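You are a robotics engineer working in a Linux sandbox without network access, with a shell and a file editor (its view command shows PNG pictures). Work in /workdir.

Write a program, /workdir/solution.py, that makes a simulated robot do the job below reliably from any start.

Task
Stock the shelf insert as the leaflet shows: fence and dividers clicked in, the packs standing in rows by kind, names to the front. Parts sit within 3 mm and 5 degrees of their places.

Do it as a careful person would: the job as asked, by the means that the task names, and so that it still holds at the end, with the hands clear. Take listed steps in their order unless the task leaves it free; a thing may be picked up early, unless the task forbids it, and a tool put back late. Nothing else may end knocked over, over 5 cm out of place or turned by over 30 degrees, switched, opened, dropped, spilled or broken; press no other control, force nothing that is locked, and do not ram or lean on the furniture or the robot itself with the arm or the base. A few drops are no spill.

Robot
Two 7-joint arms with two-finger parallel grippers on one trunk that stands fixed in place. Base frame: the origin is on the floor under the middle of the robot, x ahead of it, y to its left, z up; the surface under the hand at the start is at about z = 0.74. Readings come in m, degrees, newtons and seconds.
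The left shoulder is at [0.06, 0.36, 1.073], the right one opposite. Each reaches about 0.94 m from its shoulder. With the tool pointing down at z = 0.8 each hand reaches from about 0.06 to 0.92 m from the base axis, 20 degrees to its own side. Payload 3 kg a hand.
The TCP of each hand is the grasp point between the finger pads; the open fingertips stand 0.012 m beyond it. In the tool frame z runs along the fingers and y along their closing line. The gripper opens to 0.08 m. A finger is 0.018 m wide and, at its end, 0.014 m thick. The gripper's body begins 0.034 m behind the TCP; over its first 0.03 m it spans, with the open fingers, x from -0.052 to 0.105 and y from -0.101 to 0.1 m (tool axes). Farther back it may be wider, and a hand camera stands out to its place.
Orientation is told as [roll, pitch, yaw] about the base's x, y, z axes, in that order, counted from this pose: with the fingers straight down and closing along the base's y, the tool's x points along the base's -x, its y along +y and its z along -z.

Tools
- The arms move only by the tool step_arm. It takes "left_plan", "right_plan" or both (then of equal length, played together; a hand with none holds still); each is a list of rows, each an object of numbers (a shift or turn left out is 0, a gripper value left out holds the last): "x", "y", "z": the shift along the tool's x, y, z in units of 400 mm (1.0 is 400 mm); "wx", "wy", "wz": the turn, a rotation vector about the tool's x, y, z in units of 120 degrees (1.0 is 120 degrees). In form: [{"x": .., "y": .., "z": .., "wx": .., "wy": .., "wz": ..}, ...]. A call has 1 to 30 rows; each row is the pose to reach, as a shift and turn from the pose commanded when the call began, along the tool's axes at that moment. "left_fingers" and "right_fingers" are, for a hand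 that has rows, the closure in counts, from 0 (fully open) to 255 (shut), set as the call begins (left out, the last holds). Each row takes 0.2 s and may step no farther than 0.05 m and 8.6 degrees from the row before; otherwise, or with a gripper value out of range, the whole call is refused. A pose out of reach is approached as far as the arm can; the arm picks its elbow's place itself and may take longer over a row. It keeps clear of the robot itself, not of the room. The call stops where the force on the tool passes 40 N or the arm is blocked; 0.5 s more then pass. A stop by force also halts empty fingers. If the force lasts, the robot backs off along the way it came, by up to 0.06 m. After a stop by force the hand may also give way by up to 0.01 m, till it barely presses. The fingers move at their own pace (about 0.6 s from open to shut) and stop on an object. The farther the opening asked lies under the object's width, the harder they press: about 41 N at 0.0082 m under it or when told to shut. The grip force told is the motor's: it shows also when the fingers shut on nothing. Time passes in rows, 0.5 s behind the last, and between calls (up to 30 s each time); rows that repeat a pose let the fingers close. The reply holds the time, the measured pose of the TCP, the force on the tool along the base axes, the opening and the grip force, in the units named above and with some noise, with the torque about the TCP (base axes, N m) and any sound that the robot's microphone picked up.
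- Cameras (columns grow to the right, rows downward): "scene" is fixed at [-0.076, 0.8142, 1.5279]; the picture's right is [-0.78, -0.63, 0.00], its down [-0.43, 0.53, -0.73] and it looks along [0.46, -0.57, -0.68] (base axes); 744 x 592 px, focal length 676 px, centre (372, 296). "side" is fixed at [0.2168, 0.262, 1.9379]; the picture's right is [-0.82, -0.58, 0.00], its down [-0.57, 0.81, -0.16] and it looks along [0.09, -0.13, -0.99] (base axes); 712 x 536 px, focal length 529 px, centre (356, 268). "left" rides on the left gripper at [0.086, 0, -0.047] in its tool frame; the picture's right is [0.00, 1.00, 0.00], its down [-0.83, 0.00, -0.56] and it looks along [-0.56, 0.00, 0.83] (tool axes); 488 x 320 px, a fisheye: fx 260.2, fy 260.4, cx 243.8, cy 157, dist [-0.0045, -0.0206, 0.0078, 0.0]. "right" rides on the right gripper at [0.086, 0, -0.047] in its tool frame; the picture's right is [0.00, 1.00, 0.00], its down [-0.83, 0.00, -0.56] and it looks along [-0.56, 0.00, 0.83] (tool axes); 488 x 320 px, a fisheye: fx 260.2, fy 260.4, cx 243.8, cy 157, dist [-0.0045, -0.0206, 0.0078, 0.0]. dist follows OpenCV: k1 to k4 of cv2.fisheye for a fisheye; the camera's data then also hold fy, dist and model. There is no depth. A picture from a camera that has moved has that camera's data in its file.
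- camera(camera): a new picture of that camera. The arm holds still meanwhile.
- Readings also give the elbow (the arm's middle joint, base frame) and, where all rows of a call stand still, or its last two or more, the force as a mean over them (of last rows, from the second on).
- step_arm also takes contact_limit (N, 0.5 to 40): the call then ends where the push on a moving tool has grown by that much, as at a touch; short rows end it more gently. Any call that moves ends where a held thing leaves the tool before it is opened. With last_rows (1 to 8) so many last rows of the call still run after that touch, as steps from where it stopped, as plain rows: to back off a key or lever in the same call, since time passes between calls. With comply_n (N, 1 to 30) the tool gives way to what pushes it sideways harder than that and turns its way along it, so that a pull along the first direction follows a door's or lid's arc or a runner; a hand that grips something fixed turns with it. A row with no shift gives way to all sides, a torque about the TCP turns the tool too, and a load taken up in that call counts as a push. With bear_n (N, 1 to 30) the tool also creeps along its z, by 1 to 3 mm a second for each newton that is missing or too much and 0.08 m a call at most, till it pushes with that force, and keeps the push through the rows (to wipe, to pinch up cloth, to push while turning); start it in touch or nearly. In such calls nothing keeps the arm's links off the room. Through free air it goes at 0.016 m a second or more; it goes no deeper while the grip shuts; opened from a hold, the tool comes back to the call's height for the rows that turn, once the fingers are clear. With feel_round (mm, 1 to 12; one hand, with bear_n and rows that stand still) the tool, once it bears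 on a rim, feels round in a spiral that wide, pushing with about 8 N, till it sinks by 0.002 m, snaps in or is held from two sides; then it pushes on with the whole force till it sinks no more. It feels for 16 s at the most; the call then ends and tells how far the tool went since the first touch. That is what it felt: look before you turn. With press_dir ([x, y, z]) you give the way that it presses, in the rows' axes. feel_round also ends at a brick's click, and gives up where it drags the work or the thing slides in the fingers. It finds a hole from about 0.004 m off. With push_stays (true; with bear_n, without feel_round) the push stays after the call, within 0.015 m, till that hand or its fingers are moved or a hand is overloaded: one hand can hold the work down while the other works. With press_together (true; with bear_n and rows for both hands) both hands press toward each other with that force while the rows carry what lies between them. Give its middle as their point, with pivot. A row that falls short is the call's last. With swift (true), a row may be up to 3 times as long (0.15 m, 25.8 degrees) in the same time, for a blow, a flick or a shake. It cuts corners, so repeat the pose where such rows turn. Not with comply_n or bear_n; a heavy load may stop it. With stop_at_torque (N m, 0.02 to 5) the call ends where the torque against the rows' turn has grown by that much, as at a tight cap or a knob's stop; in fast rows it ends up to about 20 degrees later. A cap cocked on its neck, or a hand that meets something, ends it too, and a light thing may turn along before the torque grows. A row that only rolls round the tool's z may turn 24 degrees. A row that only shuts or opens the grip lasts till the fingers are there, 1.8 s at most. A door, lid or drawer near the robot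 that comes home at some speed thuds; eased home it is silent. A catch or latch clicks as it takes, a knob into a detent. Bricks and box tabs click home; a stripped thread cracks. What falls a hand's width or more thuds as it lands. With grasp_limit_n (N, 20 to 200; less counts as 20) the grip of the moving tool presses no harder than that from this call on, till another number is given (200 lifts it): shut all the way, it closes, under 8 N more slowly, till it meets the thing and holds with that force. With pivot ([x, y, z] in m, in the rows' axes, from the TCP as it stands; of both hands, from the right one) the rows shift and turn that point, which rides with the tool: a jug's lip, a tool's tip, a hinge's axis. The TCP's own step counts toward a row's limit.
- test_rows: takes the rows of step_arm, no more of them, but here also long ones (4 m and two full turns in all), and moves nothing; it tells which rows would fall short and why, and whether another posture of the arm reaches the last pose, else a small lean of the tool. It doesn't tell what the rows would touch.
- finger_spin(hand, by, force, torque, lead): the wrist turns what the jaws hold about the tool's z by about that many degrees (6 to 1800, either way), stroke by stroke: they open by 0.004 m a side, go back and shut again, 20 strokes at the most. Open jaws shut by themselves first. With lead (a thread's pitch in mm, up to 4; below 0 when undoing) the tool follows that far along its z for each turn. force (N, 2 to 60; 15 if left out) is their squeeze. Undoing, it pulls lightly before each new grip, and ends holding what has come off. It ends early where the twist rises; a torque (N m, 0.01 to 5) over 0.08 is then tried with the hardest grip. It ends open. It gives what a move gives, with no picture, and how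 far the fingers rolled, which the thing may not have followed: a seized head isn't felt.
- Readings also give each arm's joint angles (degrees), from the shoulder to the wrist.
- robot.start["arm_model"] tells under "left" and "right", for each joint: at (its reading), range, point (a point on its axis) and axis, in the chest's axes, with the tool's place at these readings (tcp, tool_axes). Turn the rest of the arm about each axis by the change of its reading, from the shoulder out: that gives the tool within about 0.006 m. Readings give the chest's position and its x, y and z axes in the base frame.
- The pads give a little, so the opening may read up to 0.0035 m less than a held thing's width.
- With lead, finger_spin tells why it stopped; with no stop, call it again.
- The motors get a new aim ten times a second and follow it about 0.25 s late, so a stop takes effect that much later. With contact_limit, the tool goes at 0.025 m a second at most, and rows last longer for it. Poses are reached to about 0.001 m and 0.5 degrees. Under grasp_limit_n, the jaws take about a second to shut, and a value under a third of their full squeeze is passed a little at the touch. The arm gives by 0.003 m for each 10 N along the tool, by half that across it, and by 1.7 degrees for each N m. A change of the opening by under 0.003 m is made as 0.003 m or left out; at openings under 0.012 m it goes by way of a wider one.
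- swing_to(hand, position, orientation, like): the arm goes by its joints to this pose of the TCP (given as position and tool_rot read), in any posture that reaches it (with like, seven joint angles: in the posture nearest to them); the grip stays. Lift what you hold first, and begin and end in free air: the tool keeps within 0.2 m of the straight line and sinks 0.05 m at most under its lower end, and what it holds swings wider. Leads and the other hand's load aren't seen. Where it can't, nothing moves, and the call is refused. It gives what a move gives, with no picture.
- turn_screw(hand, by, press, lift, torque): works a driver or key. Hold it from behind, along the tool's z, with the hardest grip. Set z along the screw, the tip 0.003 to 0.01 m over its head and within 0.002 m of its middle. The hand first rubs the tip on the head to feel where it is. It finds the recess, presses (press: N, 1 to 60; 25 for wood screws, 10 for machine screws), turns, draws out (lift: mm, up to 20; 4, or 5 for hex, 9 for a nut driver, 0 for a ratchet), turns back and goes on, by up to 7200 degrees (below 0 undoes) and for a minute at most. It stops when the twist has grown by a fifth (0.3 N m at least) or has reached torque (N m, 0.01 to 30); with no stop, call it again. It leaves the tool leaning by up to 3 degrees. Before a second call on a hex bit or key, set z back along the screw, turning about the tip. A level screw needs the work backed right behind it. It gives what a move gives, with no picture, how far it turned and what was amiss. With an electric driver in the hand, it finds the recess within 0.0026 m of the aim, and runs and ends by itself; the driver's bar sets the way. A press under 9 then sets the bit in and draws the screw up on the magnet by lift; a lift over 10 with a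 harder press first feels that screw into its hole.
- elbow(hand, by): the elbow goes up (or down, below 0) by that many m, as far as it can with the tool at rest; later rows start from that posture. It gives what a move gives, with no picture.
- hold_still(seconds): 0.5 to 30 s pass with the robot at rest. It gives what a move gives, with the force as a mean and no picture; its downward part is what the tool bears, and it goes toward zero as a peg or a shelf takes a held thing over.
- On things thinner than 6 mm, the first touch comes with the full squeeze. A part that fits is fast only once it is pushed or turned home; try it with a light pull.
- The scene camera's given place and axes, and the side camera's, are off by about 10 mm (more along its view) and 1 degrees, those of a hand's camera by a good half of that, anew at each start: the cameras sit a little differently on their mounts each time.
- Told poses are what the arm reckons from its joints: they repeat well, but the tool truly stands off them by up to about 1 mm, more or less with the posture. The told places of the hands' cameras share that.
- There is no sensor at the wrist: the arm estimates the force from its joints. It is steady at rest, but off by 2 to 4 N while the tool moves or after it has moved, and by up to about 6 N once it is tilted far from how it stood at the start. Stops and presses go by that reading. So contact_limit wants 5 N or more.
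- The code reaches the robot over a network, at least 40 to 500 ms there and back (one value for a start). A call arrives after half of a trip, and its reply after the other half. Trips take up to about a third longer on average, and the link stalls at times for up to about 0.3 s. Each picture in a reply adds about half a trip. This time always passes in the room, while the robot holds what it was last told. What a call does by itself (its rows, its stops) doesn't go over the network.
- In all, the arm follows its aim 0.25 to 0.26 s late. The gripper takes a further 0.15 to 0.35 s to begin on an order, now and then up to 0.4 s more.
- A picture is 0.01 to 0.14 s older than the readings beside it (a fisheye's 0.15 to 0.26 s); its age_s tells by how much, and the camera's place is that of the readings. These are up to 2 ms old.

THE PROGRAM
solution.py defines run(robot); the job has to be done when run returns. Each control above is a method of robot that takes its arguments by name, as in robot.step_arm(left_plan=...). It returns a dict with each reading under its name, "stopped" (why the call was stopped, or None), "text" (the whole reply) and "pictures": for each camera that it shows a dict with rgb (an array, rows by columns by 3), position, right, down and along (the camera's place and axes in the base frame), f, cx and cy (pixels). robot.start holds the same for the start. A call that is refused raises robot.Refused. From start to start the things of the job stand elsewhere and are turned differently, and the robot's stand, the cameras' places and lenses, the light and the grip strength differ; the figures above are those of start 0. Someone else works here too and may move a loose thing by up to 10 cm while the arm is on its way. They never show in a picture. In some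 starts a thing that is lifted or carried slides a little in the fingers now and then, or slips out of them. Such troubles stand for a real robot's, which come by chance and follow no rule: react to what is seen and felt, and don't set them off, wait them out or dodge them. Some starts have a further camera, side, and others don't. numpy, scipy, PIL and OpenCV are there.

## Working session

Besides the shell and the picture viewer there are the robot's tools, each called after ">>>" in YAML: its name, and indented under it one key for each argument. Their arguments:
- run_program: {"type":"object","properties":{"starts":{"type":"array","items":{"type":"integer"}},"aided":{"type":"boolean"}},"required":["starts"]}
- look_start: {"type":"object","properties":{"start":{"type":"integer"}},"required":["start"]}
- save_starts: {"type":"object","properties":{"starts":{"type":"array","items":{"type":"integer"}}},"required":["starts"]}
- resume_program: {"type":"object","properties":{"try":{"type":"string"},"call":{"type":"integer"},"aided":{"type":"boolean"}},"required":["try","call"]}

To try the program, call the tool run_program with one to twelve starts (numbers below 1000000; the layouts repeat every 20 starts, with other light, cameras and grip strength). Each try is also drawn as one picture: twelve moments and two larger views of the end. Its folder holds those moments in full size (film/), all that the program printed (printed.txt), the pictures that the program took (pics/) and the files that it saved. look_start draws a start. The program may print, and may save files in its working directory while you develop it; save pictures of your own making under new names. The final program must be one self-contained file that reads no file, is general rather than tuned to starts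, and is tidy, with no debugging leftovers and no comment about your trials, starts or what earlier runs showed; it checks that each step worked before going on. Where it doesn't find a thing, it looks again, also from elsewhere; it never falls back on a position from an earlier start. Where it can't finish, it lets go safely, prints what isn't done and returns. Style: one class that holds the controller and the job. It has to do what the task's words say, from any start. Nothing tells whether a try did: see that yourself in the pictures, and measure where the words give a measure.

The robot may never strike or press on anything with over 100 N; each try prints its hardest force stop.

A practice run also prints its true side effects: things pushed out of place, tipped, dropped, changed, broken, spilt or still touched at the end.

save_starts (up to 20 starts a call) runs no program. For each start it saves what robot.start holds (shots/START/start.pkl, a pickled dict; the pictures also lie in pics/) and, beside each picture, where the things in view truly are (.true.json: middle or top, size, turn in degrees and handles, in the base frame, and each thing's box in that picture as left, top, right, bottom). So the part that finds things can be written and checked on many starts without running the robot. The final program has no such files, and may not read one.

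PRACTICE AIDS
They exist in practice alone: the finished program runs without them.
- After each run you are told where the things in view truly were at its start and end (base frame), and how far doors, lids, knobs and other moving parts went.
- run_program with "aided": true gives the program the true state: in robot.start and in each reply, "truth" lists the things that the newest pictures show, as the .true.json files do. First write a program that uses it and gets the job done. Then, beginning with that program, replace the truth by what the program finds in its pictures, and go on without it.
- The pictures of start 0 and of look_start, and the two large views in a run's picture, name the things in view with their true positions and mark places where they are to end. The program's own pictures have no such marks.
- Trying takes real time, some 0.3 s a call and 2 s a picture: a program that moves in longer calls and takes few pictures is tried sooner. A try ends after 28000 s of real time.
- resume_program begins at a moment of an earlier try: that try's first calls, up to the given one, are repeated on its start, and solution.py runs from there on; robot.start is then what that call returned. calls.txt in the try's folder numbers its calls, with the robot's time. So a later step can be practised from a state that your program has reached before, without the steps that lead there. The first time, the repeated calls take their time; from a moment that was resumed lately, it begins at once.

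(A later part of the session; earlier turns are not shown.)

```bash
cd /workdir && cat src/c_see.py
```

```text
    @staticmethod
    def tones(logarithms):
        """Two colour ratios, which shade does not change, and the brightness."""
        return logarithms @ np.array([[1, 0, 1 / 3], [-1, -1, 1 / 3], [0, 1, 1 / 3]], np.float32)

    def develop(self, hand, picture, hands):
        """Make a view of a picture: balance it by the table's colour and rate each pixel for each colour."""
        told = np.eye(4)
        told[:3] = np.transpose([picture[key] for key in ('right', 'down', 'along', 'position')])
        view = SimpleNamespace(hand=hand, told=told, lens=picture, hands=hands)
        rgb = cv2.GaussianBlur(picture['rgb'].astype(np.float32), (0, 0), 0.6)
        small = cv2.GaussianBlur(rgb, (0, 0), 0.7)[::2, ::2]
        palette = self.tones(np.log(self.palette + 6))
        if hand not in self.balance:
            warmth = np.log((small[..., 0] + 6) / (small[..., 2] + 6))
            self.balance[hand] = self.palette[0] / np.median(small[warmth > np.percentile(warmth, 75)], 0)
        for _ in range(4):
            seen = self.tones(np.log(small * self.balance[hand] + 6))
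            table = (np.abs(seen - palette[0]) < (0.08, 0.12, 0.8)).all(2)
            if table.mean() > 0.03:
                self.balance[hand] = self.palette[0] / np.median(small[table], 0)
        view.rgb, view.tones = rgb * self.balance[hand], seen
        apart = seen[:, :, None] - palette
        apart[..., 2] = np.maximum(np.abs(apart[..., 2] + 0.3) - 0.6, 0) * 0.5
        cost = (apart ** 2).sum(3) / (2 * 0.06 ** 2)
        odds = np.exp(cost.min(2, keepdims=True) - cost)
        odds /= odds.sum(2, keepdims=True)
        view.odds = cv2.GaussianBlur(odds, (0, 0), 0.7)
        view.pixels = np.indices(small.shape[:2])[::-1].reshape(2, -1).T * 2.0
        view.depth = np.full(small.shape[:2], np.inf)
        return view

    def hand_parts(self, tool, opening):
        """A hand's body and fingers as things that hide others or stand in the way."""
        fingers = [('finger', tool @ self.pose(turn=(0, 0, turn)) @ self.pose((0, opening / 2, 0))) for turn in (0, 180)]
        return [SimpleNamespace(kind=kind, model=self.models[kind], pose=pose) for kind, pose in [('hand', tool), *fingers]]

    @staticmethod
    def inside(view, pixels, margin=4):
        """Which pixels lie in the picture, whose corners are dark."""
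        middle = np.array(view.rgb.shape[1::-1]) / 2
        off = np.abs(pixels - middle)
        return ((off[..., 0] < middle[0] - margin) & (off[..., 1] < middle[1] - margin)
                & (off[..., 0] + off[..., 1] < 0.92 * middle.sum() - margin))

    def explain(self, views, but=None):
        """Note for each pixel how far away the known things, but one, lie and how well they account for its colour."""
        for view in views:
            things = [thing for thing in self.things + view.hands if thing is not but]
            eye, rays = self.camera(view)[:3, 3], self.rays(view, view.pixels)
            depth, which, _, colour = self.trace(eye, rays, things)
            odds, row = view.odds.reshape(len(rays), -1), np.arange(len(rays))
            base = np.array([thing.model.base for thing in things] + [0])[which]
            known = odds[row, colour] + FADED * odds[row, base] * (colour != base)
            spots = eye[:2] + rays[:, :2] * depth[:, None]
            beyond = (which < 0) & ((spots < self.table[0]) | (spots > self.table[1])).any(1)
            mottled = np.array([thing.kind in ('leaflet', 'finger', 'hand') for thing in things] + [False])
            known[beyond | mottled[which]] = 0.7
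            view.depth, view.known = depth.reshape(view.odds.shape[:2]), known.reshape(view.odds.shape[:2])

    def lookup(self, view, points):
        """For points in a camera's axes: their cells in the view's maps and whether nothing known hides them."""
        pixels = self.project(view.lens, points)
        shown = self.inside(view, pixels)
        cells = np.int32(pixels * shown[..., None] / 2 + 0.5)
        cells = cells[..., 1], cells[..., 0]
        distance = np.sqrt(np.einsum('...i,...i', points, points))
        return cells, shown & (distance < view.depth[cells] + 0.006), distance

    def rate(self, model, poses, views, count=None):
        """For each pose of a model: how much more of the views it explains, how well its colours agree, how much shows."""
        points, normals, tints = model.points[:count], model.normals[:count], model.tints[:count]
        rarity = (np.bincount(model.tints)[tints] / len(model.tints)) ** -0.5
        gain, agreed, total = np.zeros((3, len(poses)))
        for view in views:
            local = np.float32(np.linalg.inv(self.camera(view)) @ poses)
            axes = local[:, :3, :3].transpose(0, 2, 1)
            spots = np.float32(points) @ axes + local[:, None, :3, 3]
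            cells, shown, distance = self.lookup(view, spots)
            facing = np.maximum(-np.einsum('...i,...i', np.float32(normals) @ axes, spots), 0) / distance
            weight = shown * facing * rarity * (0.3 / distance) / rarity.sum()
            odds = view.odds[(*cells, tints)] + FADED * view.odds[(*cells, model.base)] * (tints != model.base)
            gain += (weight * (odds - view.known[cells])).sum(1)
            agreed += (weight * odds).sum(1)
            total += weight.sum(1)
        return gain, agreed / (total + 1e-9), total

    def evolve(self, model, poses, views, spread, rounds=7):
        """The pose that explains the views best, bred from first guesses in steps of about the given spread."""
        for step in range(rounds + 1):
            gain = self.rate(model, poses, views, 150 + 60 * step)[0]
            lowest = (poses[:, 2, :3] @ model.corners.T).min(1) + poses[:, 2, 3]
            best = poses[np.argsort((lowest < TABLE_Z - 0.004) - gain)[:max(2, 24 >> step // 2)]]
            steps = self.random.normal(size=(240, 6)) * spread * 0.7 ** step * self.random.uniform(0.3, 1, (240, 1))
            steps[:len(best)] = 0
            poses = best[np.arange(240) % len(best)]
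            poses[:, :3, :3] = Rotation.from_rotvec(steps[:, 3:]).as_matrix() @ poses[:, :3, :3]
            poses[:, :3, 3] += steps[:, :3]
        return best[0]

    def match_edges(self, thing, view, reach):
        """Look across the thing's visible edges, by up to reach pixels, for the colour steps that belong there."""
        points = self.apply(thing.pose, thing.model.edges[:, :3])
        at = self.pixels(view, points)
        run = self.pixels(view, points + thing.model.edges[:, 3:] @ thing.pose[:3, :3].T * 0.001) - at
        eye = self.camera(view)[:3, 3]
        distance = np.linalg.norm(points - eye, axis=1)
        slant = np.linalg.norm(run, axis=1) * distance / (0.001 * view.lens['f'])
        use = np.flatnonzero(self.inside(view, at, reach + 3) & (slant > 0.3))
        run = self.unit(run[use])
        across = run[:, ::-1] * (1, -1)
        scene = [other for other in self.things + view.hands if other is not thing] + [thing]
        rays = self.rays(view, np.vstack([at[use] - 0.2 * across, at[use] + 0.2 * across]))
        depth, which, upward, colour = (part.reshape(2, -1) for part in self.trace(eye, rays, scene))
        real = ((colour[0] != colour[1]) & (colour != ANY).all(0) & (which == len(scene) - 1).any(0)
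                & (np.abs(depth.min(0) - distance[use]) < 0.0025))
        use, run, across = use[real], run[real], across[real]
        if not len(use):
            return np.zeros((0, 3)), np.zeros((0, 2)), np.zeros((0, 2)), 0
        lit = self.palette[colour[:, real]] * (0.65 + 0.35 * np.maximum(upward[:, real], 0))[..., None]
        expected = self.tones(np.log(lit[1] + 6) - np.log(lit[0] + 6)) * TONE_WEIGHTS

        offsets = np.arange(-reach - 3, reach + 3.1, 0.5)
        line = at[use, None] + across[:, None] * offsets[:, None]
        profile = np.mean([cv2.remap(view.rgb, np.float32(line + side * run[:, None]), None, cv2.INTER_CUBIC,
                                     borderMode=cv2.BORDER_REPLICATE) for side in (-0.8, 0, 0.8)], 0)
        slope = (ndimage.gaussian_filter1d(profile, 1, axis=1, order=1)
                 / (ndimage.gaussian_filter1d(profile, 6, axis=1, mode='nearest') + 8))
        slope = self.tones(slope) * TONE_WEIGHTS
        fitting = np.einsum('nsc,nc->ns', slope, self.unit(expected))
        response = fitting - 0.4 * np.sqrt(np.maximum((slope ** 2).sum(2) - fitting ** 2, 0))
        peaks = (fitting >= np.roll(fitting, 1, 1)) & (fitting > np.roll(fitting, -1, 1)) & (np.abs(offsets) <= reach)
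        best = (response * peaks / (1 + (offsets / reach) ** 2)).argmax(1).clip(1, len(offsets) - 2)
        row = np.arange(len(use))
        before, top, after = (fitting[row, best + shift] for shift in (-1, 0, 1))
        offset = offsets[best] + 0.25 * (before - after) / (before - 2 * top + after - 1e-9)
        found = peaks[row, best] & (response[row, best] > 0.01 + 0.02 * np.linalg.norm(expected, axis=1))
        return thing.model.edges[use[found], :3], (at[use] + across * offset[:, None])[found], across[found], len(use)

    @staticmethod
    def solve(misses, slack, tolerance):
        """Robust least squares: the parameters, each expected within its slack, that bring the misses to zero."""
        value = np.zeros(len(slack))
        base = misses(value)
        slopes = np.transpose([(misses(row * 1e-5) - base) / 1e-5 for row in np.eye(len(slack))]) * slack
        for width in tolerance * np.array([4, 2, 1, 1, 1, 1]):
            weighted = slopes.T / (1 + ((base + slopes @ value) / width) ** 2) / 25
            value = -np.linalg.solve(weighted @ slopes + np.eye(len(slack)), weighted @ base)
        return value * slack, base + slopes @ value

    def fit(self, thing, views, freedom, riders=()):
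        """Move the thing, and any that are fixed to it, onto their edges in the views.  Gives the share that fit."""
        group = [(part, np.linalg.inv(thing.pose) @ part.pose) for part in (thing, *riders)]
        for reach in 4, 2.5, 2:
            matches = [(view, seat, *self.match_edges(part, view, reach)) for view in views for part, seat in group]
            if sum(len(match[2]) for match in matches) < 15:
                return 0

            def misses(step):
                pose = self.nudged(thing.pose, step)
                return np.concatenate([((self.pixels(view, self.apply(pose @ seat, points)) - at) * across).sum(1)
                                       for view, seat, points, at, across, _ in matches])

            step, left = self.solve(misses, freedom * np.repeat((0.02, 0.3), 3), max(0.5, reach / 4))
            pose = self.nudged(thing.pose, step)
            for part, seat in group:
                part.pose = pose @ seat
        return (np.abs(left) < 1.5).sum() / sum(match[-1] for match in matches)

    def calibrate(self, hand, views, thing):
        """Find how a hand's camera truly sits from how it sees a thing that stands still."""
        for reach in 9, 6, 4, 3, 2, 2:
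            matches = [self.match_edges(thing, view, reach) for view in views]
            mount, pose = self.mount[hand], thing.pose

            def misses(step):
                self.mount[hand] = mount @ self.nudged(np.eye(4), step[:6])
                thing.pose = self.nudged(pose, step[6:])
                return np.concatenate([((self.pixels(view, self.apply(thing.pose, points)) - at) * across).sum(1)
                                       for view, (points, at, across, _) in zip(views, matches)])

            step, left = self.solve(misses, 0.02 * np.r_[FREE, LEVEL], max(0.5, reach / 4))
            misses(step)
        return (np.abs(left) < 1.5).sum() / (sum(match[3] for match in matches) + 1)

    def resting(self, kind):
        """The pose of a thing that stands as it should on the table's plane."""
        return self.pose((0, 0, TABLE_Z - self.models[kind].low[2]))

    def best_views(self, views, point, count):
        """The views that show the surroundings of a point largest."""
        around = point + np.array(list(product((-0.03, 0.03), (-0.03, 0.03), (0.02,))))
        sizes = []
        for view in views:
            _, shown, distance = self.lookup(view, self.apply(np.linalg.inv(self.camera(view)), around))
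            sizes.append((shown / distance).sum())
        return [views[index] for index in np.argsort(sizes)[::-1][:count] if sizes[index] > 0]

    def match_top(self, thing, views):
        """Move an upright pack to where the print on its top matches the explained views best.  Gives how well it does."""
        model, pitch, slack = thing.model, 0.0005, 24
        across, along = (np.arange(-count, count + 1) for count in np.int32((model.high[1::-1] - 0.003) / pitch))
        ink = model.prints['top'][360 + across[:, None], 360 + along]
        pattern = self.tones(np.log(self.palette[np.where(ink < 255, ink, model.base)] + 6)) * np.float32(TONE_WEIGHTS)
        pattern = cv2.GaussianBlur(pattern, (0, 0), 1.5)
        grid = np.stack(np.meshgrid(*(np.arange(ticks[0] - slack, ticks[-1] + slack + 1) * pitch for ticks in (along, across)),
                                    model.high[2]), -1)[:, :, 0]
        points, flat, total = self.apply(thing.pose, grid), 0, 1e-9
        for view in views:
            local = self.apply(np.linalg.inv(self.camera(view)), points)
            _, shown, distance = self.lookup(view, local)
            weight = np.float32(shown * np.maximum(self.camera(view)[2, 3] - points[..., 2], 0) ** 2 / distance ** 4)[..., None]
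            colours = cv2.remap(view.rgb, np.float32(self.project(view.lens, local)), None, cv2.INTER_LINEAR)
            flat, total = flat + weight * self.tones(np.log(colours + 6)), total + weight
        flat = np.float32(flat / total * TONE_WEIGHTS)
        turns, middle = np.arange(-9, 9.1, 0.75), (np.array(flat.shape[1::-1]) - 1) / 2
        scores = np.array([cv2.matchTemplate(
            cv2.warpAffine(flat, cv2.getRotationMatrix2D(middle, turn, 1), flat.shape[1::-1], borderMode=cv2.BORDER_REPLICATE),
            pattern, cv2.TM_CCOEFF_NORMED) for turn in turns])
        near_best = np.maximum(scores - scores.max() + 0.01, 0)
        turn, row, column = ndimage.center_of_mass(near_best)
        thing.pose = (thing.pose @ self.pose(turn=(0, 0, np.interp(turn, range(len(turns)), turns)))
                      @ self.pose(((column - slack) * pitch, (row - slack) * pitch, 0)))
        return scores.max()

    def settled(self, thing):
        """The pose in which a thing would rest flat on the table or in the insert, if it is close to such a one."""
        soles = thing.model.soles @ thing.pose[:3, :3].T
        sole = soles[soles[:, 2].argmin()]
        if thing.kind not in STEPS or sole[2] > -0.97:
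            return None if thing.kind in STEPS else thing.pose
        pose = self.nudged(thing.pose, (0, 0, 0, *Rotation.align_vectors([(0, 0, -1)], [sole])[0].as_rotvec()))
        floors = [0] if not self.in_insert(pose) else [FLOOR] if thing.kind in LANES else [GROOVE, FLOOR]
        gap = min((self.apply(pose, thing.model.corners)[:, 2].min() - TABLE_Z - floor for floor in floors), key=abs)
        return self.nudged(pose, (0, 0, -gap, 0, 0, 0)) if abs(gap) < 0.012 else None

    def trial(self, thing, views, pose, freedom, spread, doubt):
        """Fit a thing from one guess, which is off by about spread, and judge how well the views bear that out."""
        if spread:
            pose = self.evolve(thing.model, pose[None], views, freedom * np.repeat((spread, spread * 10), 3))
        thing.pose = pose
        share = self.fit(thing, views, freedom)
        gain, agreement, shown = (value[0] for value in self.rate(thing.model, thing.pose[None], views))
        read, due = self.read_print(thing.model, thing.pose, views)
        seen = shown > 0.03 and gain > 0.15 * shown and agreement > 0.5
        sure = seen and agreement > 0.55 and read > 0.2 * due - 1e-6 and share > EDGE_SHARES.get(thing.kind, 0.62)
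        return SimpleNamespace(pose=thing.pose, gain=gain, shown=shown, mark=share - doubt, seen=seen, sure=sure,
                               marks=(round(gain / (shown + 1e-9), 2), round(agreement, 2), round(share, 2), round(shown, 2), round(read / (due + 1e-9), 2), doubt))

    def measure(self, thing, views):
        """Bring a thing from about the right pose to where the explained views show it, at rest if that suits them.

        Gives the best trial, which tells whether the thing is seen there, and whether that is sure.
        """
        start, rest, trials = thing.pose, self.settled(thing), []

        def best():
            shown = max(trial.shown for trial in trials) + 1e-9
            return max(trials, key=lambda trial: trial.mark + trial.gain / shown)

        def attempt(pose, freedom, spread, doubt):
            if pose is not None:
                trials.append(self.trial(thing, views, pose, freedom, spread, doubt))

        attempt(rest, LEVEL, 0, 0)
        attempt(rest, LEVEL, 0.005, 0.03)
        if not any(trial.sure for trial in trials):
            attempt(rest, LEVEL, 0.016, 0.06)
        if trials and thing.kind in BLADES:
            for pose in [best().pose @ self.pose((shift, 0, 0)) for shift in (-0.016, -0.008, 0.008, 0.016)]:
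                attempt(pose, LEVEL, 0, 0.02)
        if thing.kind in STEPS and not any(trial.sure and trial.gain > 0.4 * trial.shown for trial in trials):
            attempt(start, FREE, 0, 0.3)
            attempt(start, FREE, 0.006, 0.33)
            attempt(self.settled(thing), LEVEL, 0.002, 0.06)
        found = best()
        for thing.pose in (found.pose, rest) if thing.kind in SOFT else ():
            if thing.pose is not None and thing.pose[2, 2] > 0.999 and (score := self.match_top(thing, views)) > 0.7:
                found.pose, found.seen, found.marks = thing.pose, True, found.marks + (round(float(score), 2),)
                break
        thing.pose, thing.marks = found.pose, found.marks
        return found

    def read_print(self, model, pose, views):
        """How much of a model's print the views show at a pose, and how much they would if it were there."""
        ink = self.tones(np.log(self.palette[model.tints] + 6)) * TONE_WEIGHTS
        inner = (np.abs(model.points) > model.high - 0.005).sum(1) == 1
        read = due = 0
        for view in views:
            local = np.linalg.inv(self.camera(view)) @ pose
            spots = self.apply(local, model.points)
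            cells, shown, distance = self.lookup(view, spots)
            facing = -((model.normals @ local[:3, :3].T) * spots).sum(1) / distance
            for normal, _, _ in FACES.values():
                on = shown & inner & (facing > 0.3) & (model.normals @ normal > 0.95)
                if on.sum() > 20:
                    pattern = ink[on] - ink[on].mean(0)
                    weight = (facing[on] * 0.3 / distance[on]).mean() / 100
                    read += weight * (pattern * view.tones[cells][on] * TONE_WEIGHTS).sum()
                    due += weight * (pattern ** 2).sum()
        return read, due

    def orient(self, thing, views, level):
        """Of the poses in which a pack has the same outline, take the one whose print suits the views best.

        Gives the margin by which it does.
        """
        if thing.kind not in LANES:
            return np.inf
        turns = ((0, 0, 0), (0, 0, 180), (180, 0, 0), (0, 180, 0))[:2 if level else 4]
        poses = [thing.pose @ self.pose(turn=turn) for turn in turns]
        marks = [np.dot(self.read_print(thing.model, pose, views), (1, -0.35)) for pose in poses]
        marks[0] += thing.margin
        thing.pose = poses[np.argmax(marks)]
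        return np.ptp(np.sort(marks)[-2:])

    def new_thing(self, kind, pose):
        """A thing on the map; its margin tells how sure it is which way it faces."""
        return SimpleNamespace(kind=kind, model=self.models[kind], pose=pose, margin=0, clicked=False,
                               tries=0, slides=0)

    def guesses(self, kind, views, level):
        """Rough poses for a thing of a kind where the views show its colour unexplained, the likeliest first."""
        model, rest, freedom = self.models[kind], self.resting(kind), LEVEL if level else FREE
        heights = [rest[2, 3]] if level else TABLE_Z + np.arange(0.01, 0.14, 0.014)
        grid = np.stack(np.meshgrid(*(np.arange(*ends, 0.01) for ends in self.table.T), heights, indexing='ij'), -1)
        width = np.sqrt(np.prod((model.high - model.low)[:2]))
        untried, known = np.ones(grid.shape[:3]), None
        while True:
            if known != len(self.things):
                known = len(self.things)
                self.explain(views)
                votes, count = np.zeros((2, *untried.shape))
                for view in views:
                    cells, shown, _ = self.lookup(view, self.apply(np.linalg.inv(self.camera(view)), grid))
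                    votes += shown * cv2.blur(np.maximum(view.odds[..., model.base] - view.known, 0), (3, 3))[cells]
                    count += shown
                evidence = ndimage.gaussian_filter(votes / (count + 1), (width * 30, width * 30, 0.7))
            cell = np.unravel_index((evidence * untried).argmax(), untried.shape)
            if evidence[cell] * untried[cell] < 0.04:
                return
            untried[np.linalg.norm(grid - grid[cell], axis=-1) < 0.7 * width] = 0
            near = self.best_views(views, grid[cell], 6)
            poses = np.tile(rest, (1000 if level else 4000, 1, 1))
            turns = Rotation.from_euler('z', self.random.uniform(0, 360, (len(poses), 1)), degrees=True)
            if not level:
                sides = Rotation.create_group('O')[self.random.integers(24, size=len(poses))]
                leans = self.random.normal(size=(len(poses), 3)) * self.random.choice((0, 0.4), (len(poses), 1))
                turns = turns * Rotation.from_rotvec(leans) * sides
            poses[:, :3, :3] = turns.as_matrix() @ rest[:3, :3]
            spread = model.radius / 6
            poses[:, :3, 3] = grid[cell] + self.random.normal(size=(len(poses), 3)) * spread * (1, 1, not level)
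            pose = self.evolve(model, poses, near, freedom * np.repeat((spread, 0.15), 3), 4)
            thing = self.new_thing(kind, pose)
            self.orient(thing, views, level)
            thing.trial = self.measure(thing, near)
            self.orient(thing, views, level)
            self.log2(kind, level, thing.trial.sure, thing.pose[:3, 3].round(3), thing.marks, evidence[cell].round(2))
            yield thing

    def find_insert(self, hand, views):
        """Find the insert: the white thing whose edges agree best in all views, once the camera is calibrated on it."""
        found = []
        for guess, turn in product(list(islice(self.guesses('insert', views, True), 3)), (0, 180)):
            insert = self.new_thing('insert', guess.pose @ self.pose(turn=(0, 0, turn)))
            found.append((self.calibrate(hand, views, insert), insert))
            self.log2('insert', found[-1][0], True, insert.pose[:3, 3].round(3), (0,0,0), turn)
            self.mount[hand] = np.eye(4)
        if not found:
            raise RuntimeError('the insert was not found')
        return max(found, key=lambda pair: pair[0])[1]

    def find_leaflet(self, views):
        guesses = islice(self.guesses('leaflet', views, True), 4)
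        self.things += sorted(guesses, key=lambda guess: guess.trial.gain / (guess.trial.shown + 0.05) + guess.trial.mark)[-1:]

    def missing(self, kind):
        return COUNTS[kind] - sum(thing.kind == kind for thing in self.things)

    def search(self, views, last=False):
        """Look in the views for the things whose places are not known: first standing, then lying anyhow.

        If there are no more views to be had, take the best guesses even if they are not sure.
        """
        doubtful = []
        for level, kind in product((True, False), COUNTS):
            if self.missing(kind):
                for thing in islice(self.guesses(kind, views, level), self.missing(kind) + 4):
                    (self.things if thing.trial.sure else doubtful).append(thing)
                    if not self.missing(kind):
                        break
        for thing in sorted(doubtful, key=lambda thing: -thing.trial.gain) if last else ():
            if self.missing(thing.kind):
                self.things.append(thing)
                self.remeasure(thing, self.best_views(views, thing.pose[:3, 3], 6))

    def find_table(self, views):
        """The rectangle that the table's top covers."""
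        spots = []
        for view in views:
            eye, rays = self.camera(view)[:3, 3], self.rays(view, view.pixels[view.odds[..., 0].ravel() > 0.9])
            rays = rays[rays[:, 2] < -0.5]
            spots.append(eye[:2] + rays[:, :2] * (TABLE_Z - eye[2]) / rays[:, 2:])
        self.table = np.percentile(np.vstack(spots), (0.1, 99.9), axis=0)
```

```bash
cd /workdir && cat src/d_arm.py src/e_plan.py
```

```text
    # ------------------------------------------------------------------ arms

    def tool(self, hand):
        return self.footing[hand] @ self.pose(self.reading[hand + '_position'], self.reading[hand + '_tool_rot']) @ DOWN

    def opening(self, hand):
        return self.reading[hand + '_width']

    @staticmethod
    def shoulder(hand):
        return SHOULDER * (1, SIDES[hand], 1)

    def bearings(self, hand, poses, roll=0):
        """For tool poses: the bearing from the shoulder, the yaw, and the wrist's roll from the middle of its range.

        Of the rolls that come to the same, it is the one nearest to the given roll.
        """
        offset = poses[..., :2, 3] - self.shoulder(hand)[:2]
        bearing = np.arctan2(offset[..., 1], offset[..., 0])
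        yaw = np.arctan2(-poses[..., 1, 0] - poses[..., 0, 1], poses[..., 1, 1] - poses[..., 0, 0])
        return bearing, yaw, roll + (SIDES[hand] * (yaw - bearing) + np.pi / 4 - roll + np.pi) % (2 * np.pi) - np.pi

    def station(self, hand, pose, roll=0):
        """A tool pose as radius and bearing from the shoulder, height, lean about x and y, and the wrist's roll."""
        bearing, yaw, roll = self.bearings(hand, pose, roll)
        lean = self.between(self.pose(turn=(0, 0, np.degrees(yaw))) @ DOWN, pose)[3:5]
        return np.array((np.linalg.norm((pose[:3, 3] - self.shoulder(hand))[:2]), bearing, pose[2, 3], *lean, roll))

    def here(self, hand):
        return self.station(hand, self.tool(hand), np.radians(self.reading[hand + '_joint angles'][6] + 45))

    def route(self, hand, stations, step, turn):
        """Tool poses through the stations, at most step m and turn degrees apart, with a rest at each."""
        poses = []
        for start, end in zip(stations, stations[1:]):
            radius, bearing, height, lean_x, lean_y, roll = end - start
            length = np.linalg.norm((radius, bearing * max(start[0], end[0]), height))
            angle = np.degrees(abs(bearing + SIDES[hand] * roll) + np.hypot(lean_x, lean_y))
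            for radius, bearing, height, lean_x, lean_y, roll in np.linspace(
                    start, end, int(max(length / step, angle / turn)) + 2)[1:]:
                at = (*self.shoulder(hand)[:2] + radius * np.array((np.cos(bearing), np.sin(bearing))), height)
                upright = self.pose(at, (0, 0, np.degrees(bearing + SIDES[hand] * (roll - np.pi / 4)))) @ DOWN
                poses.append(self.nudged(upright, (0, 0, 0, lean_x, lean_y, 0)))
            poses.append(poses[-1])
        return poses

    def rows(self, hand, poses):
        back = np.linalg.inv(self.tool(hand))
        steps = [self.between(np.eye(4), back @ pose) / np.repeat((0.4, np.radians(120)), 3) for pose in poses]
        return {hand + '_plan': [dict(zip(('x', 'y', 'z', 'wx', 'wy', 'wz'), step.tolist())) for step in steps]}

    def strain(self, hand, poses):
        """A quick guess at how awkward tool poses are for an arm: above 1, they are hardly in reach."""
        stretch = np.linalg.norm(poses[..., :3, 3] - 0.21 * poses[..., :3, 2] - self.shoulder(hand), axis=-1)
        return np.maximum(np.abs(stretch - 0.545) / 0.255, np.abs(self.bearings(hand, poses)[2]) / np.pi)

    def reaches(self, hand, stations):
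        """Whether the arm can follow the way through the stations from where it is."""
        poses = self.route(hand, [self.here(hand), *stations], 0.3, 70)
        poses = [pose for pose, following in zip(poses, poses[1:] + [None]) if pose is not following]
        try:
            return 'every row is in reach' in self.robot.test_rows(**self.rows(hand, poses))['text']
        except self.robot.Refused:
            return False

    def note(self, reply):
        self.reading = reply
        if self.held:
            self.held.pose = self.tool(self.held.hand) @ np.linalg.inv(self.held.grip.pose)

    def check_grip(self):
        """Raise if what was held has left the fingers."""
        thing = self.held
        if thing and (self.opening(thing.hand) < max(thing.width - 0.008, thing.width / 2)
                      or 'left the tool' in str(self.reading['stopped'])):
            self.held = None
            self.forget(thing)
            raise RuntimeError(f'the {thing.kind} slipped out of the fingers')

    def drive(self, hand, stations, step=0.04, **options):
        """Go through the stations.  Tells whether the way was gone to its end; with a contact_limit it may end early."""
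        poses = self.route(hand, [self.here(hand), *stations], step, 6 if self.held else 8)
        for first in range(0, len(poses) - 1, 29):
            self.note(self.robot.step_arm(**self.rows(hand, poses[first:first + 30]), **options))
            self.heard += self.reading['text']
            self.check_grip()
            if self.reading['stopped'] and 'contact_limit' not in options:
                raise RuntimeError(f'the {hand} arm was stopped: {self.reading["stopped"]}')
            if self.reading['stopped']:
                return False
        return True

    def move(self, hand, pose, step=0.02, then=(), **options):
        """Go straight to a pose nearby, and then to further ones."""
        return self.drive(hand, [self.station(hand, each, self.here(hand)[5]) for each in (pose, *then)], step, **options)

    @staticmethod
    def jaws(hand, opening):
        return {hand + '_fingers': int(round(255 * (1 - min(opening / 0.08, 1))))}

    def set_jaws(self, hand, opening, **options):
        """Open or shut the fingers, and wait until they stand still."""
        for _ in range(6):
            before = self.opening(hand)
            self.note(self.robot.step_arm(**{hand + '_plan': [{}] * 2}, **self.jaws(hand, opening), **options))
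            now = self.opening(hand)
            if abs(now - opening) < 0.001 or abs(now - before) < 0.0005 and self.reading[hand + '_gripper_force'] > 15:
                break

    @staticmethod
    def skin(box, spacing):
        """Points all over the surface of a box, given in mm."""
        ends = np.reshape(box, (3, 2))
        points = np.array(list(product(*(np.linspace(*pair, int(np.ptp(pair) / spacing) + 2) for pair in ends))))
        return points[(points[..., None] == ends).any((1, 2))] / 1000

    def hand_points(self, opening):
        """Points on the two fingers, and on the rest of the hand, in the tool's axes."""
        finger = self.finger_skin + (0, opening / 2, 0)
        return np.vstack((finger, finger * (1, -1, 1))), self.body_skin

    def room(self, poses, points, things):
        """How far points that ride on the tool stay from everything at these poses."""
        return self.clearance(np.vstack([self.apply(pose, points) for pose in poses]), things).min()

    def obstacles(self, hand, load=None):
        other = self.other(hand)
        return self.but(load) + self.hand_parts(self.tool(other), self.opening(other))

    def way(self, hand, start, pose, load=None, grip=None):
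        """Stations from a station to a pose: up as far as needed to pass over everything, across and down."""
        end = self.station(hand, pose)
        points = np.vstack(self.hand_points(0.08))[::3]
        if load:
            points = np.vstack((points, self.apply(np.linalg.inv(grip), np.vstack((load.model.corners, load.model.points[:200])))))
        things = self.obstacles(hand, load)
        for height in np.arange(SAFE_Z, 1.25, 0.012):
            ends = [np.r_[station[:2], max(station[2], height), station[3:]] for station in (start, end)]
            poses = self.route(hand, [ends[0], *ends], 0.025, 10)
            lowest = min((points @ pose[2, :3]).min() + pose[2, 3] for pose in poses)
            if lowest > SAFE_Z and self.room(poses, points, things) > 0.011:
                break
        return [ends[0]] * int(ends[0][2] > start[2]) + [ends[1]] + [end] * int(ends[1][2] > end[2])

    def travel(self, hand, pose, **options):
        self.drive(hand, self.way(hand, self.here(hand), pose), **options)

    def park(self, hand):
        """Take an arm out of the way, into its usual posture."""
        if hand not in self.parked:
            pose = self.pose((0.38, 0.5 * SIDES[hand], 1.2)) @ DOWN
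            self.travel(hand, pose, **self.jaws(hand, 0.08))
            if np.abs(np.subtract(self.reading[hand + '_joint angles'], PARKED_JOINTS)).max() > 25:
                try:
                    self.note(self.robot.swing_to(hand=hand, position=pose[:3, 3].tolist(), orientation=[0, 0, 0],
                                                  like=list(PARKED_JOINTS)))
                except self.robot.Refused:
                    print(f'The {hand} arm keeps its posture.')
            self.parked.add(hand)

    def use(self, hand):
        """Give one arm the room over the table, unless the other holds something out to it."""
        if not (self.held and self.held.hand != hand):
            self.park(self.other(hand))
        self.parked.discard(hand)

    @staticmethod
    def other(hand):
        return 'left' if hand == 'right' else 'right'

    def nearer(self, point):
        return min(SIDES, key=lambda hand: np.linalg.norm(point - self.shoulder(hand)))

    # ------------------------------------------------------------------ looking

    def look(self, hand):
        picture = self.robot.camera(camera=hand)['pictures'][hand]
        return self.develop(hand, picture, [part for side in SIDES for part in self.hand_parts(self.tool(side), self.opening(side))])

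    def facing(self, point, distance, tilt, yaw):
        """The tool pose whose camera looks at a point, tilted from straight down toward the direction yaw."""
        pose = self.pose(point, (0, CAMERA_TILT - tilt, yaw)) @ DOWN
        along = np.array((-np.sin(np.radians(CAMERA_TILT)), 0, np.cos(np.radians(CAMERA_TILT))))
        return pose @ self.pose(-distance * along - CAMERA_AT)

    def look_from(self, hand, poses):
        """Take a picture from the first of the poses that is clear and in reach."""
        self.use(hand)
        points = np.vstack(self.hand_points(0.08))
        fit = (pose for pose in poses if self.strain(hand, pose) < 1 and self.room([pose], points, self.things) > 0.02)
        for pose in islice(fit, 6):
            stations = self.way(hand, self.here(hand), pose)
            if self.reaches(hand, stations):
                self.drive(hand, stations, **self.jaws(hand, 0.08))
                return [self.look(hand)]
        return []

    def look_around(self, hand, point, distance):
        """Take pictures of a point from several sides."""
        views, bearing = [], np.degrees(self.bearings(hand, self.pose(point))[0])
        for yaw in bearing + SIDES[hand] * np.array((60, -45, -150)):
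            views += self.look_from(hand, [self.facing(point, distance + more, tilt, yaw + off) for more, off, tilt
                                           in product((0, 0.08), (0, -25, 25), (32, 45, 15))])
        return views

    def survey(self, hand):
        """Take pictures of a hand's half of the table."""
        self.use(hand)
        views, side = [], SIDES[hand]
        for (x, y), distance, tilt, yaw in SURVEY:
            self.travel(hand, self.facing((x, y * side, TABLE_Z), distance, tilt, yaw * side), **self.jaws(hand, 0.08))
            views.append(self.look(hand))
        return views

    # ------------------------------------------------------------------ the map of things

    @property
    def insert(self):
        return next(thing for thing in self.things if thing.kind == 'insert')

    def but(self, thing):
        return [other for other in self.things if other is not thing]

    def loose(self):
        """The things that may move without notice."""
        return [thing for thing in self.but(self.held) if thing.kind in STEPS and not thing.clicked]

    def forget(self, thing):
        self.things, self.last_seen, self.searched = self.but(thing), thing.pose[:3, 3], False

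    def in_insert(self, pose):
        return (np.abs((np.linalg.inv(self.insert.pose) @ pose)[:2, 3]) < self.insert.model.high[:2]).all()

    def remeasure(self, thing, views):
        """Measure a known thing anew, if the views show its place, or forget it if it is gone.  Tells if it is kept."""
        self.explain(views, thing)
        if self.rate(thing.model, thing.pose[None], views)[2][0] < 0.05:
            return True
        before = thing.pose
        if self.measure(thing, views).seen:
            return True
        self.log('GONE', thing.kind, before[:3, 3].round(3), thing.marks)
        thing.pose = before
        self.forget(thing)
        return False

    def recheck(self, views):
        """Forget the loose things that the views should show and do not.  Tells whether all are still there."""
        self.explain(views)
        count = len(self.things)
        for thing in self.loose():
            _, agreement, shown = self.rate(thing.model, thing.pose[None], views)
            if shown[0] > 0.12 and agreement[0] < 0.35:
                self.log('UNSEEN', thing.kind, thing.pose[:3, 3].round(3), agreement, shown)
                self.forget(thing)
        return len(self.things) == count

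    def anchor(self, views):
        """Measure the insert anew, and let what is in it follow if it has moved."""
        insert, before = self.insert, self.insert.pose
        contents = [(thing, np.linalg.inv(before) @ thing.pose) for thing in self.but(insert)
                    if thing is not self.held and self.in_insert(thing.pose)]
        parts, found = [(thing, seat) for thing, seat in contents if thing.clicked], []

        def settle(pose):
            insert.pose = pose
            for thing, seat in contents:
                thing.pose = pose @ seat

        for shift in (0, 0), *product((-0.012, 0, 0.012), repeat=2):
            settle(before @ self.pose((*shift, 0)))
            found.append((self.fit(insert, views, LEVEL, [thing for thing, _ in parts]), insert.pose))
            if found[-1][0] > 0.7:
                break
        share, pose = max(found, key=lambda pair: pair[0])
        self.log('anchor', len(found), round(share, 2), (self.between(before, pose)[[0, 1, 5]] * (1000, 1000, 57.3)).round(2), self.truth_error(insert))
        settle(pose if share > 0.7 else before)

    def find_in_lanes(self, views):
        """See whether packs that are not on the map stand in their places."""
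        for kind in LANES:
            for place in self.open_places(kind) if self.missing(kind) else ():
                thing = self.new_thing(kind, self.insert.pose @ place)
                self.explain(views)
                near = self.best_views(views, thing.pose[:3, 3], 4)
                found = self.trial(thing, near, thing.pose, LEVEL, 0.003, 0)
                if found.seen and found.gain > 0.35 * found.shown and found.mark > 0.3 and self.missing(kind):
                    self.things.append(thing)

    def find_all(self):
        """Look for the things whose places are not known: near where one was last seen, then everywhere."""
< truncated lines 293-331 >
....norm(step[3:]) for step in steps))

    def place_of(self, thing, tolerance=NEARLY):
        """The place that a thing fills, or None."""
        if thing.kind in LANES or thing.clicked:
            for place in self.places(thing.kind):
                if np.less(self.miss(thing, place), NEARLY if thing.clicked else tolerance).all():
                    return place
        return None

    def open_places(self, kind):
        filled = [self.place_of(thing) for thing in self.but(self.held) if thing.kind == kind]
        return [place for place in self.places(kind) if not any(np.array_equal(place, other) for other in filled)]

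    def on_table(self, thing, pose):
        outline = self.apply(pose, thing.model.corners)[:, :2]
        return ((outline > self.table[0] + 0.025) & (outline < self.table[1] - 0.025)).all()

    def spare_places(self, thing, hand, posture, shun=None):
        """Poses, in the insert's axes, in which to set a thing down on the table in a posture, with their costs.

        They keep well away from the point to shun.
        """
        taken = np.vstack([self.apply(other.pose, other.model.points[:200])[:, :2] for other in self.but(thing)])
        spots = np.array(list(product(*(np.arange(low + 0.08, high - 0.08, 0.02) for low, high in self.table.T))))
        free = cKDTree(taken).query(spots)[0]
        away = {side: np.linalg.norm(spots - self.shoulder(side)[:2], axis=1) for side in SIDES}
        worth = np.minimum(free, 0.16) * 4 - np.abs(away[hand] - 0.52) - 0.5 * away[self.other(hand)]
        worth[(free < 0.06) | (away[hand] > 0.76)] = -np.inf
        if shun is not None:
            worth[np.linalg.norm(spots - shun[:2], axis=1) < 0.24] = -np.inf
        goals = []
        while len(goals) < 60 and np.isfinite(worth.max()):
            spot = spots[worth.argmax()]
            for yaw in range(0, 360, 30):
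                pose = self.pose(turn=(0, 0, yaw)) @ posture
                pose[:3, 3] = *spot, TABLE_Z - (thing.model.corners @ pose[2, :3]).min()
                outline = self.apply(pose, np.vstack((thing.model.corners, thing.model.points[:100])))[:, :2]
                if self.on_table(thing, pose) and np.linalg.norm(outline[:, None] - taken[::3], axis=2).min() > 0.03:
                    goals.append((np.linalg.inv(self.insert.pose) @ pose, -2 * worth.max()))
            worth[np.linalg.norm(spots - spot, axis=1) < 0.07] = -np.inf
        return goals

    # ------------------------------------------------------------------ planning

    def grips(self, kind, final):
        """Ways to hold a thing, as tool poses in its axes.  It may be taken askew, as the fingers set it straight.

        For the final move it is held from above.  A fence or divider is held by its blade, or else by its foot.
        """
        half, pack = self.models[kind].high, kind in LANES
        if final:
            shifts, angles = (0, 0.012) if pack else (0, 0.03, 0.06), (0, 12, -12, 24, -24)
        else:
            shifts, angles = (0, 0.024) if pack else (0, 0.06, 0.8 * half[0]), range(0, 360, 15)
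        for axis in (1,) if final else (1, 2):
            foot = axis == 2 and not pack
            width = 2 * half[axis] if pack else FOOT if foot else BLADE
            depths = (0.0053,) if foot else (0.016, 0.011) if not pack else (0.02, 0.015, 0.01) if final else (0.026, 0.018, 0.012)
            for angle, sense, shift, depth in product(angles, (1, -1), {*shifts, *np.negative(shifts)}, depths):
                closing, aim = np.eye(3)[axis] * sense, np.array((shift, 0, foot * (FOOT / 2 - half[2])))
                along = np.eye(3)[0] * np.sin(np.radians(angle)) - np.eye(3)[3 - axis] * np.cos(np.radians(angle))
                entry = ((half + np.sign(along) * aim) / (np.abs(along) + 1e-9)).min()
                pose = np.eye(4)
                pose[:3] = np.transpose((np.cross(closing, along), closing, along, aim - along * (entry - depth + TIP)))
                for skew in (0,) if foot or pack and final else (0, 8, -8, 16, -16):
                    cost = abs(shift) * 8 - depth * 30 + abs(skew) / (8 if pack else 15) + self.random.uniform(0, 0.4) * self.setbacks
                    yield SimpleNamespace(pose=pose, taken=pose @ self.pose(turn=(skew, 0, 0)), width=width, depth=depth,
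                                          cost=cost, openings={})

    def hand_fits(self, pose, opening, things):
        """Whether the hand can come to a pose along its fingers without touching anything."""
        fingers, body = self.hand_points(opening)
        poses = [pose @ self.pose((0, 0, -back)) for back in (0, 0.025, 0.05)]
        return self.room(poses, fingers, things) > 0.0005 and self.room(poses, body, things) > 0.004

    def pick_opening(self, thing, grip, things):
        """How far to open the fingers to come around a thing among others, or None if there is no room for this grip."""
        if (self.room([thing.pose @ grip.taken], self.body_skin, [thing]) > 0.003
                and self.room([thing.pose @ grip.pose], self.hand_points(grip.width + 0.002)[0], [thing]) > 0):
            for opening in np.minimum(grip.width + np.array((0.018, 0.009)), 0.08):
                if self.hand_fits(thing.pose @ grip.taken, opening, things):
                    return opening
        return None

    def release_pose(self, thing, grip, goal):
        """The tool pose at which to let go of a thing at a goal, or None if there is no room.

        The packs in a lane stand too close for a finger to pass between.  So a pack is set on its edge, leaning
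        away from its neighbour, and rocks upright as the fingers leave.  Failing that, it is let go a little higher.
        """
        goal, half, opening = self.insert.pose @ goal, thing.model.high, grip.width + RELEASE
        others, in_lane = self.but(thing), thing.kind in LANES and self.in_insert(goal)
        near = [other for other in others if np.linalg.norm((other.pose - goal)[:3, 3]) < other.model.radius + 0.1]
        body = thing.model.points[thing.model.points[:, 2] > 0.008 - half[2]]
        lifts = np.arange(0, 0.015, 0.001) if in_lane and grip.depth < 0.011 else (0,)
        for lift, lean in product(lifts, LEANS if in_lane else (0,)):
            edge = self.pose((0, -np.sign(lean) * half[1], -half[2]))
            pose = goal @ edge @ self.pose((0, 0, lift), (lean, 0, 0)) @ np.linalg.inv(edge)
            if self.room([pose @ grip.pose], self.hand_points(opening)[0], near) > 0.0008 and (
                    not in_lane or self.room([pose], body, near) > 0.001):
                return pose @ grip.pose if self.hand_fits(pose @ grip.pose, opening, others) else None
        return None

    def effort(self, hand, poses):
        """What it costs to bring the tool to poses; leaning it to point back at the shoulder costs most."""
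        lean, strain = np.degrees(np.arccos(np.clip(-poses[..., 2, 2], -1, 1))), self.strain(hand, poses)
        outward = (self.unit(poses[..., :2, 3] - self.shoulder(hand)[:2]) * poses[..., :2, 2]).sum(-1)
        return np.where((lean < 76) & (strain < 1.05), strain ** 4 + lean / 25 + (lean / 45) ** 2 * (1 - outward), np.inf)

    def may_take(self, hand, thing, grip):
        """Whether a hand has room for a grip."""
        if hand not in grip.openings:
            things = self.obstacles(hand, thing) if self.held else self.but(thing)
            grip.openings[hand] = self.pick_opening(thing, grip, things)
        return grip.openings[hand] is not None

    def carries(self, hand, thing, grip, pose):
        """Whether an arm reaches a thing with a grip and can then bring the tool to a pose."""
        self.use(hand)
        pick = thing.pose @ grip.taken
        stations = self.way(hand, self.here(hand), pick @ self.pose((0, 0, -HOVER)))
        stations.append(self.station(hand, pick, stations[-1][5]))
        return self.reaches(hand, stations + self.way(hand, stations[-1], pose, thing, grip.pose))

    def plan(self, thing, goals, final=False):
        """The easiest way to take a thing to one of the goals, which are given for each hand with their costs."""
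        grips, options = list(self.grips(thing.kind, final)), []
        for hand in filter(goals.get, goals):
            poses, costs = (np.array(column) for column in zip(*goals[hand]))
            for grip in grips:
                cost = grip.cost + self.effort(hand, thing.pose @ grip.taken)
                if cost < np.inf:
                    totals = cost + costs + self.effort(hand, self.insert.pose @ poses @ grip.pose)
                    options += [(totals[index], hand, grip, poses[index]) for index in np.argsort(totals)[:12]
                                if totals[index] < np.inf]
        clear = (option for option in sorted(options, key=lambda option: option[0])
                 if self.may_take(option[1], thing, option[2]) and self.release_pose(thing, *option[2:]) is not None)
        for tests, (cost, hand, grip, goal) in enumerate(islice(clear, 24 if final else 60)):
            if self.carries(hand, thing, grip, self.release_pose(thing, grip, goal)):
                self.log('plan', hand, round(cost, 2), tests, grip.width, grip.depth, grip.pose[:3, 3].round(3), (thing.pose @ grip.taken)[:3, 2].round(2), self.release_pose(thing, grip, goal)[:3, 2:].T.round(3))
                return SimpleNamespace(hand=hand, grip=grip, goal=goal, final=final)
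        self.log('no plan', final, len(options))
        return None

    def plan_final(self, thing):
        """A way to take a thing straight to its place, if its turn has come."""
        places = self.open_places(thing.kind)
        if not places or any(map(self.open_places, STEPS[:STEPS.index(thing.kind)])):
            return None
        place = places[0] if thing.kind in LANES else min(places, key=lambda place: self.miss(thing, place)[0])
        return self.plan(thing, dict.fromkeys(SIDES, [(pose, 0) for pose in self.likenesses(thing.kind, place)]), True)

    def plan_aside(self, thing, posture, hands=SIDES, shun=None):
        return self.plan(thing, {hand: self.spare_places(thing, hand, posture, shun) for hand in hands})

    def plan_slide(self, thing, goal):
        """A way to press two fingertips on a thing, behind its middle if it is tall, and to slide it to a goal."""
        length = thing.pose[:2, 0 if abs(thing.pose[2, 0]) < 0.8 else 2]
        frame = self.pose(thing.pose[:3, 3], (0, 0, np.degrees(np.arctan2(length[1], length[0]))))
        trailing = -0.006 * np.clip((goal - thing.pose)[:3, 3] @ frame[:3, 1] / 0.002, -1, 1) * (thing.kind in LANES)
        above = (frame @ self.pose((0, trailing, 0.1)))[:3, 3]
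        top = 0.1 - self.trace(above, np.array([(0, 0, -1.0)]), [thing])[0][0]
        starts = [frame @ self.pose((0, trailing, top + TIP), (0, 0, turn)) @ DOWN for turn in (90, -90)]
        nearer = self.nearer(above)
        for hand, start in sorted(product(SIDES, starts), key=lambda pair: self.effort(*pair) + (pair[0] != nearer)):
            end = goal @ np.linalg.inv(thing.pose) @ start
            poses = [self.nudged(start, self.between(start, end) * share) for share in (0, 0.5, 1)]
            if self.effort(hand, start) < np.inf and all(self.hand_fits(pose, SLIDING_GAP, self.but(thing)) for pose in poses):
                self.use(hand)
                stations = self.way(hand, self.here(hand), start)
                if self.reaches(hand, stations + [self.station(hand, end, stations[-1][5])]):
                    return SimpleNamespace(hand=hand, start=start, end=end)
        return None

    def plan_drag(self, thing):
        """A way to slide a lying thing to where there is room for the fingers around it."""
        others, skin = self.but(thing), np.vstack((thing.model.corners, thing.model.points[:500]))
        grips = [grip for grip in self.grips(thing.kind, False) if (thing.pose @ grip.taken)[2, 2] < -0.9
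                 and self.pick_opening(thing, grip, [])]
        points = skin[self.apply(thing.pose, skin)[:, 2] > self.apply(thing.pose, skin)[:, 2].min() + 0.003]
        squeeze = min(self.room([thing.pose], points, others), 0.002) - 0.001
        for distance, turn, bearing in product((0.012, 0.025, 0.04, 0.06, 0.09), (0, 0.3, -0.3), np.radians(range(0, 360, 30))):
            step = np.array((distance * np.cos(bearing), distance * np.sin(bearing), 0, 0, 0, turn))
            poses = [self.nudged(thing.pose, step * share) for share in (0.2, 0.4, 0.6, 0.8, 1)]
            if (self.on_table(thing, poses[-1]) and self.room(poses, points, others) > squeeze
                    and any(self.hand_fits(poses[-1] @ grip.taken, grip.width + 0.024, others) for grip in grips)
                    and (plan := self.plan_slide(thing, poses[-1]))):
                return plan
        return None

    def plan_handover(self, thing):
        """A way to hold a thing out in the air, so that the other hand can take it from its top side."""
        grips = list(self.grips(thing.kind, False))
        seconds = [grip for grip in grips if grip.pose[2, 2] < -0.45 and grip.depth > 0.015 and grip.pose[0, 3] != 0
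                   and np.array_equal(grip.pose, grip.taken)]
        airs = np.tile(self.pose(HANDOVER_AT), (1500, 1, 1))
        airs[:, :3, :3] = Rotation.from_quat(self.random.normal(size=(len(airs), 4))).as_matrix()

        def efforts(hand, grip):
            tools = airs @ grip.pose
            return self.effort(hand, tools) + np.where(SIDES[hand] * tools[:, 1, 2] < -0.3, 0, np.inf)

        options = []
        for hand in SIDES:
            takes = np.array([efforts(self.other(hand), second) + second.cost for second in seconds])
            for grip in grips:
                cost = grip.cost + self.effort(hand, thing.pose @ grip.taken)
                if cost < np.inf and self.may_take(hand, thing, grip):
                    totals = 2 * cost + efforts(hand, grip) + takes
                    options += [(row.min(), hand, grip, second, airs[row.argmin()]) for row, second in zip(totals, seconds)
                                if row.min() < np.inf and grip.pose[0, 3] * second.pose[0, 3] < 0]

        def apart(grip, second, air):
            parts = self.hand_parts(air @ grip.pose, grip.width)
            return self.room([air @ second.pose], np.vstack(self.hand_points(second.width + 0.018)), parts) > 0.012

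        clear = (option for option in sorted(options, key=lambda option: option[0]) if apart(*option[2:]))
        for tests, (cost, hand, grip, second, air) in enumerate(islice(clear, 40)):
            if self.carries(hand, thing, grip, air @ grip.pose):
                self.log('handover', hand, round(cost, 2), tests, grip.width, grip.depth, grip.pose[:3, 2:].T.round(3), second.pose[:3, 2:].T.round(3), (air @ grip.pose)[:3, 2].round(2), (air @ second.pose)[:3, 2].round(2))
                return SimpleNamespace(hand=hand, grip=grip, air=air)
        self.log('no handover', len(options))
        return None
```

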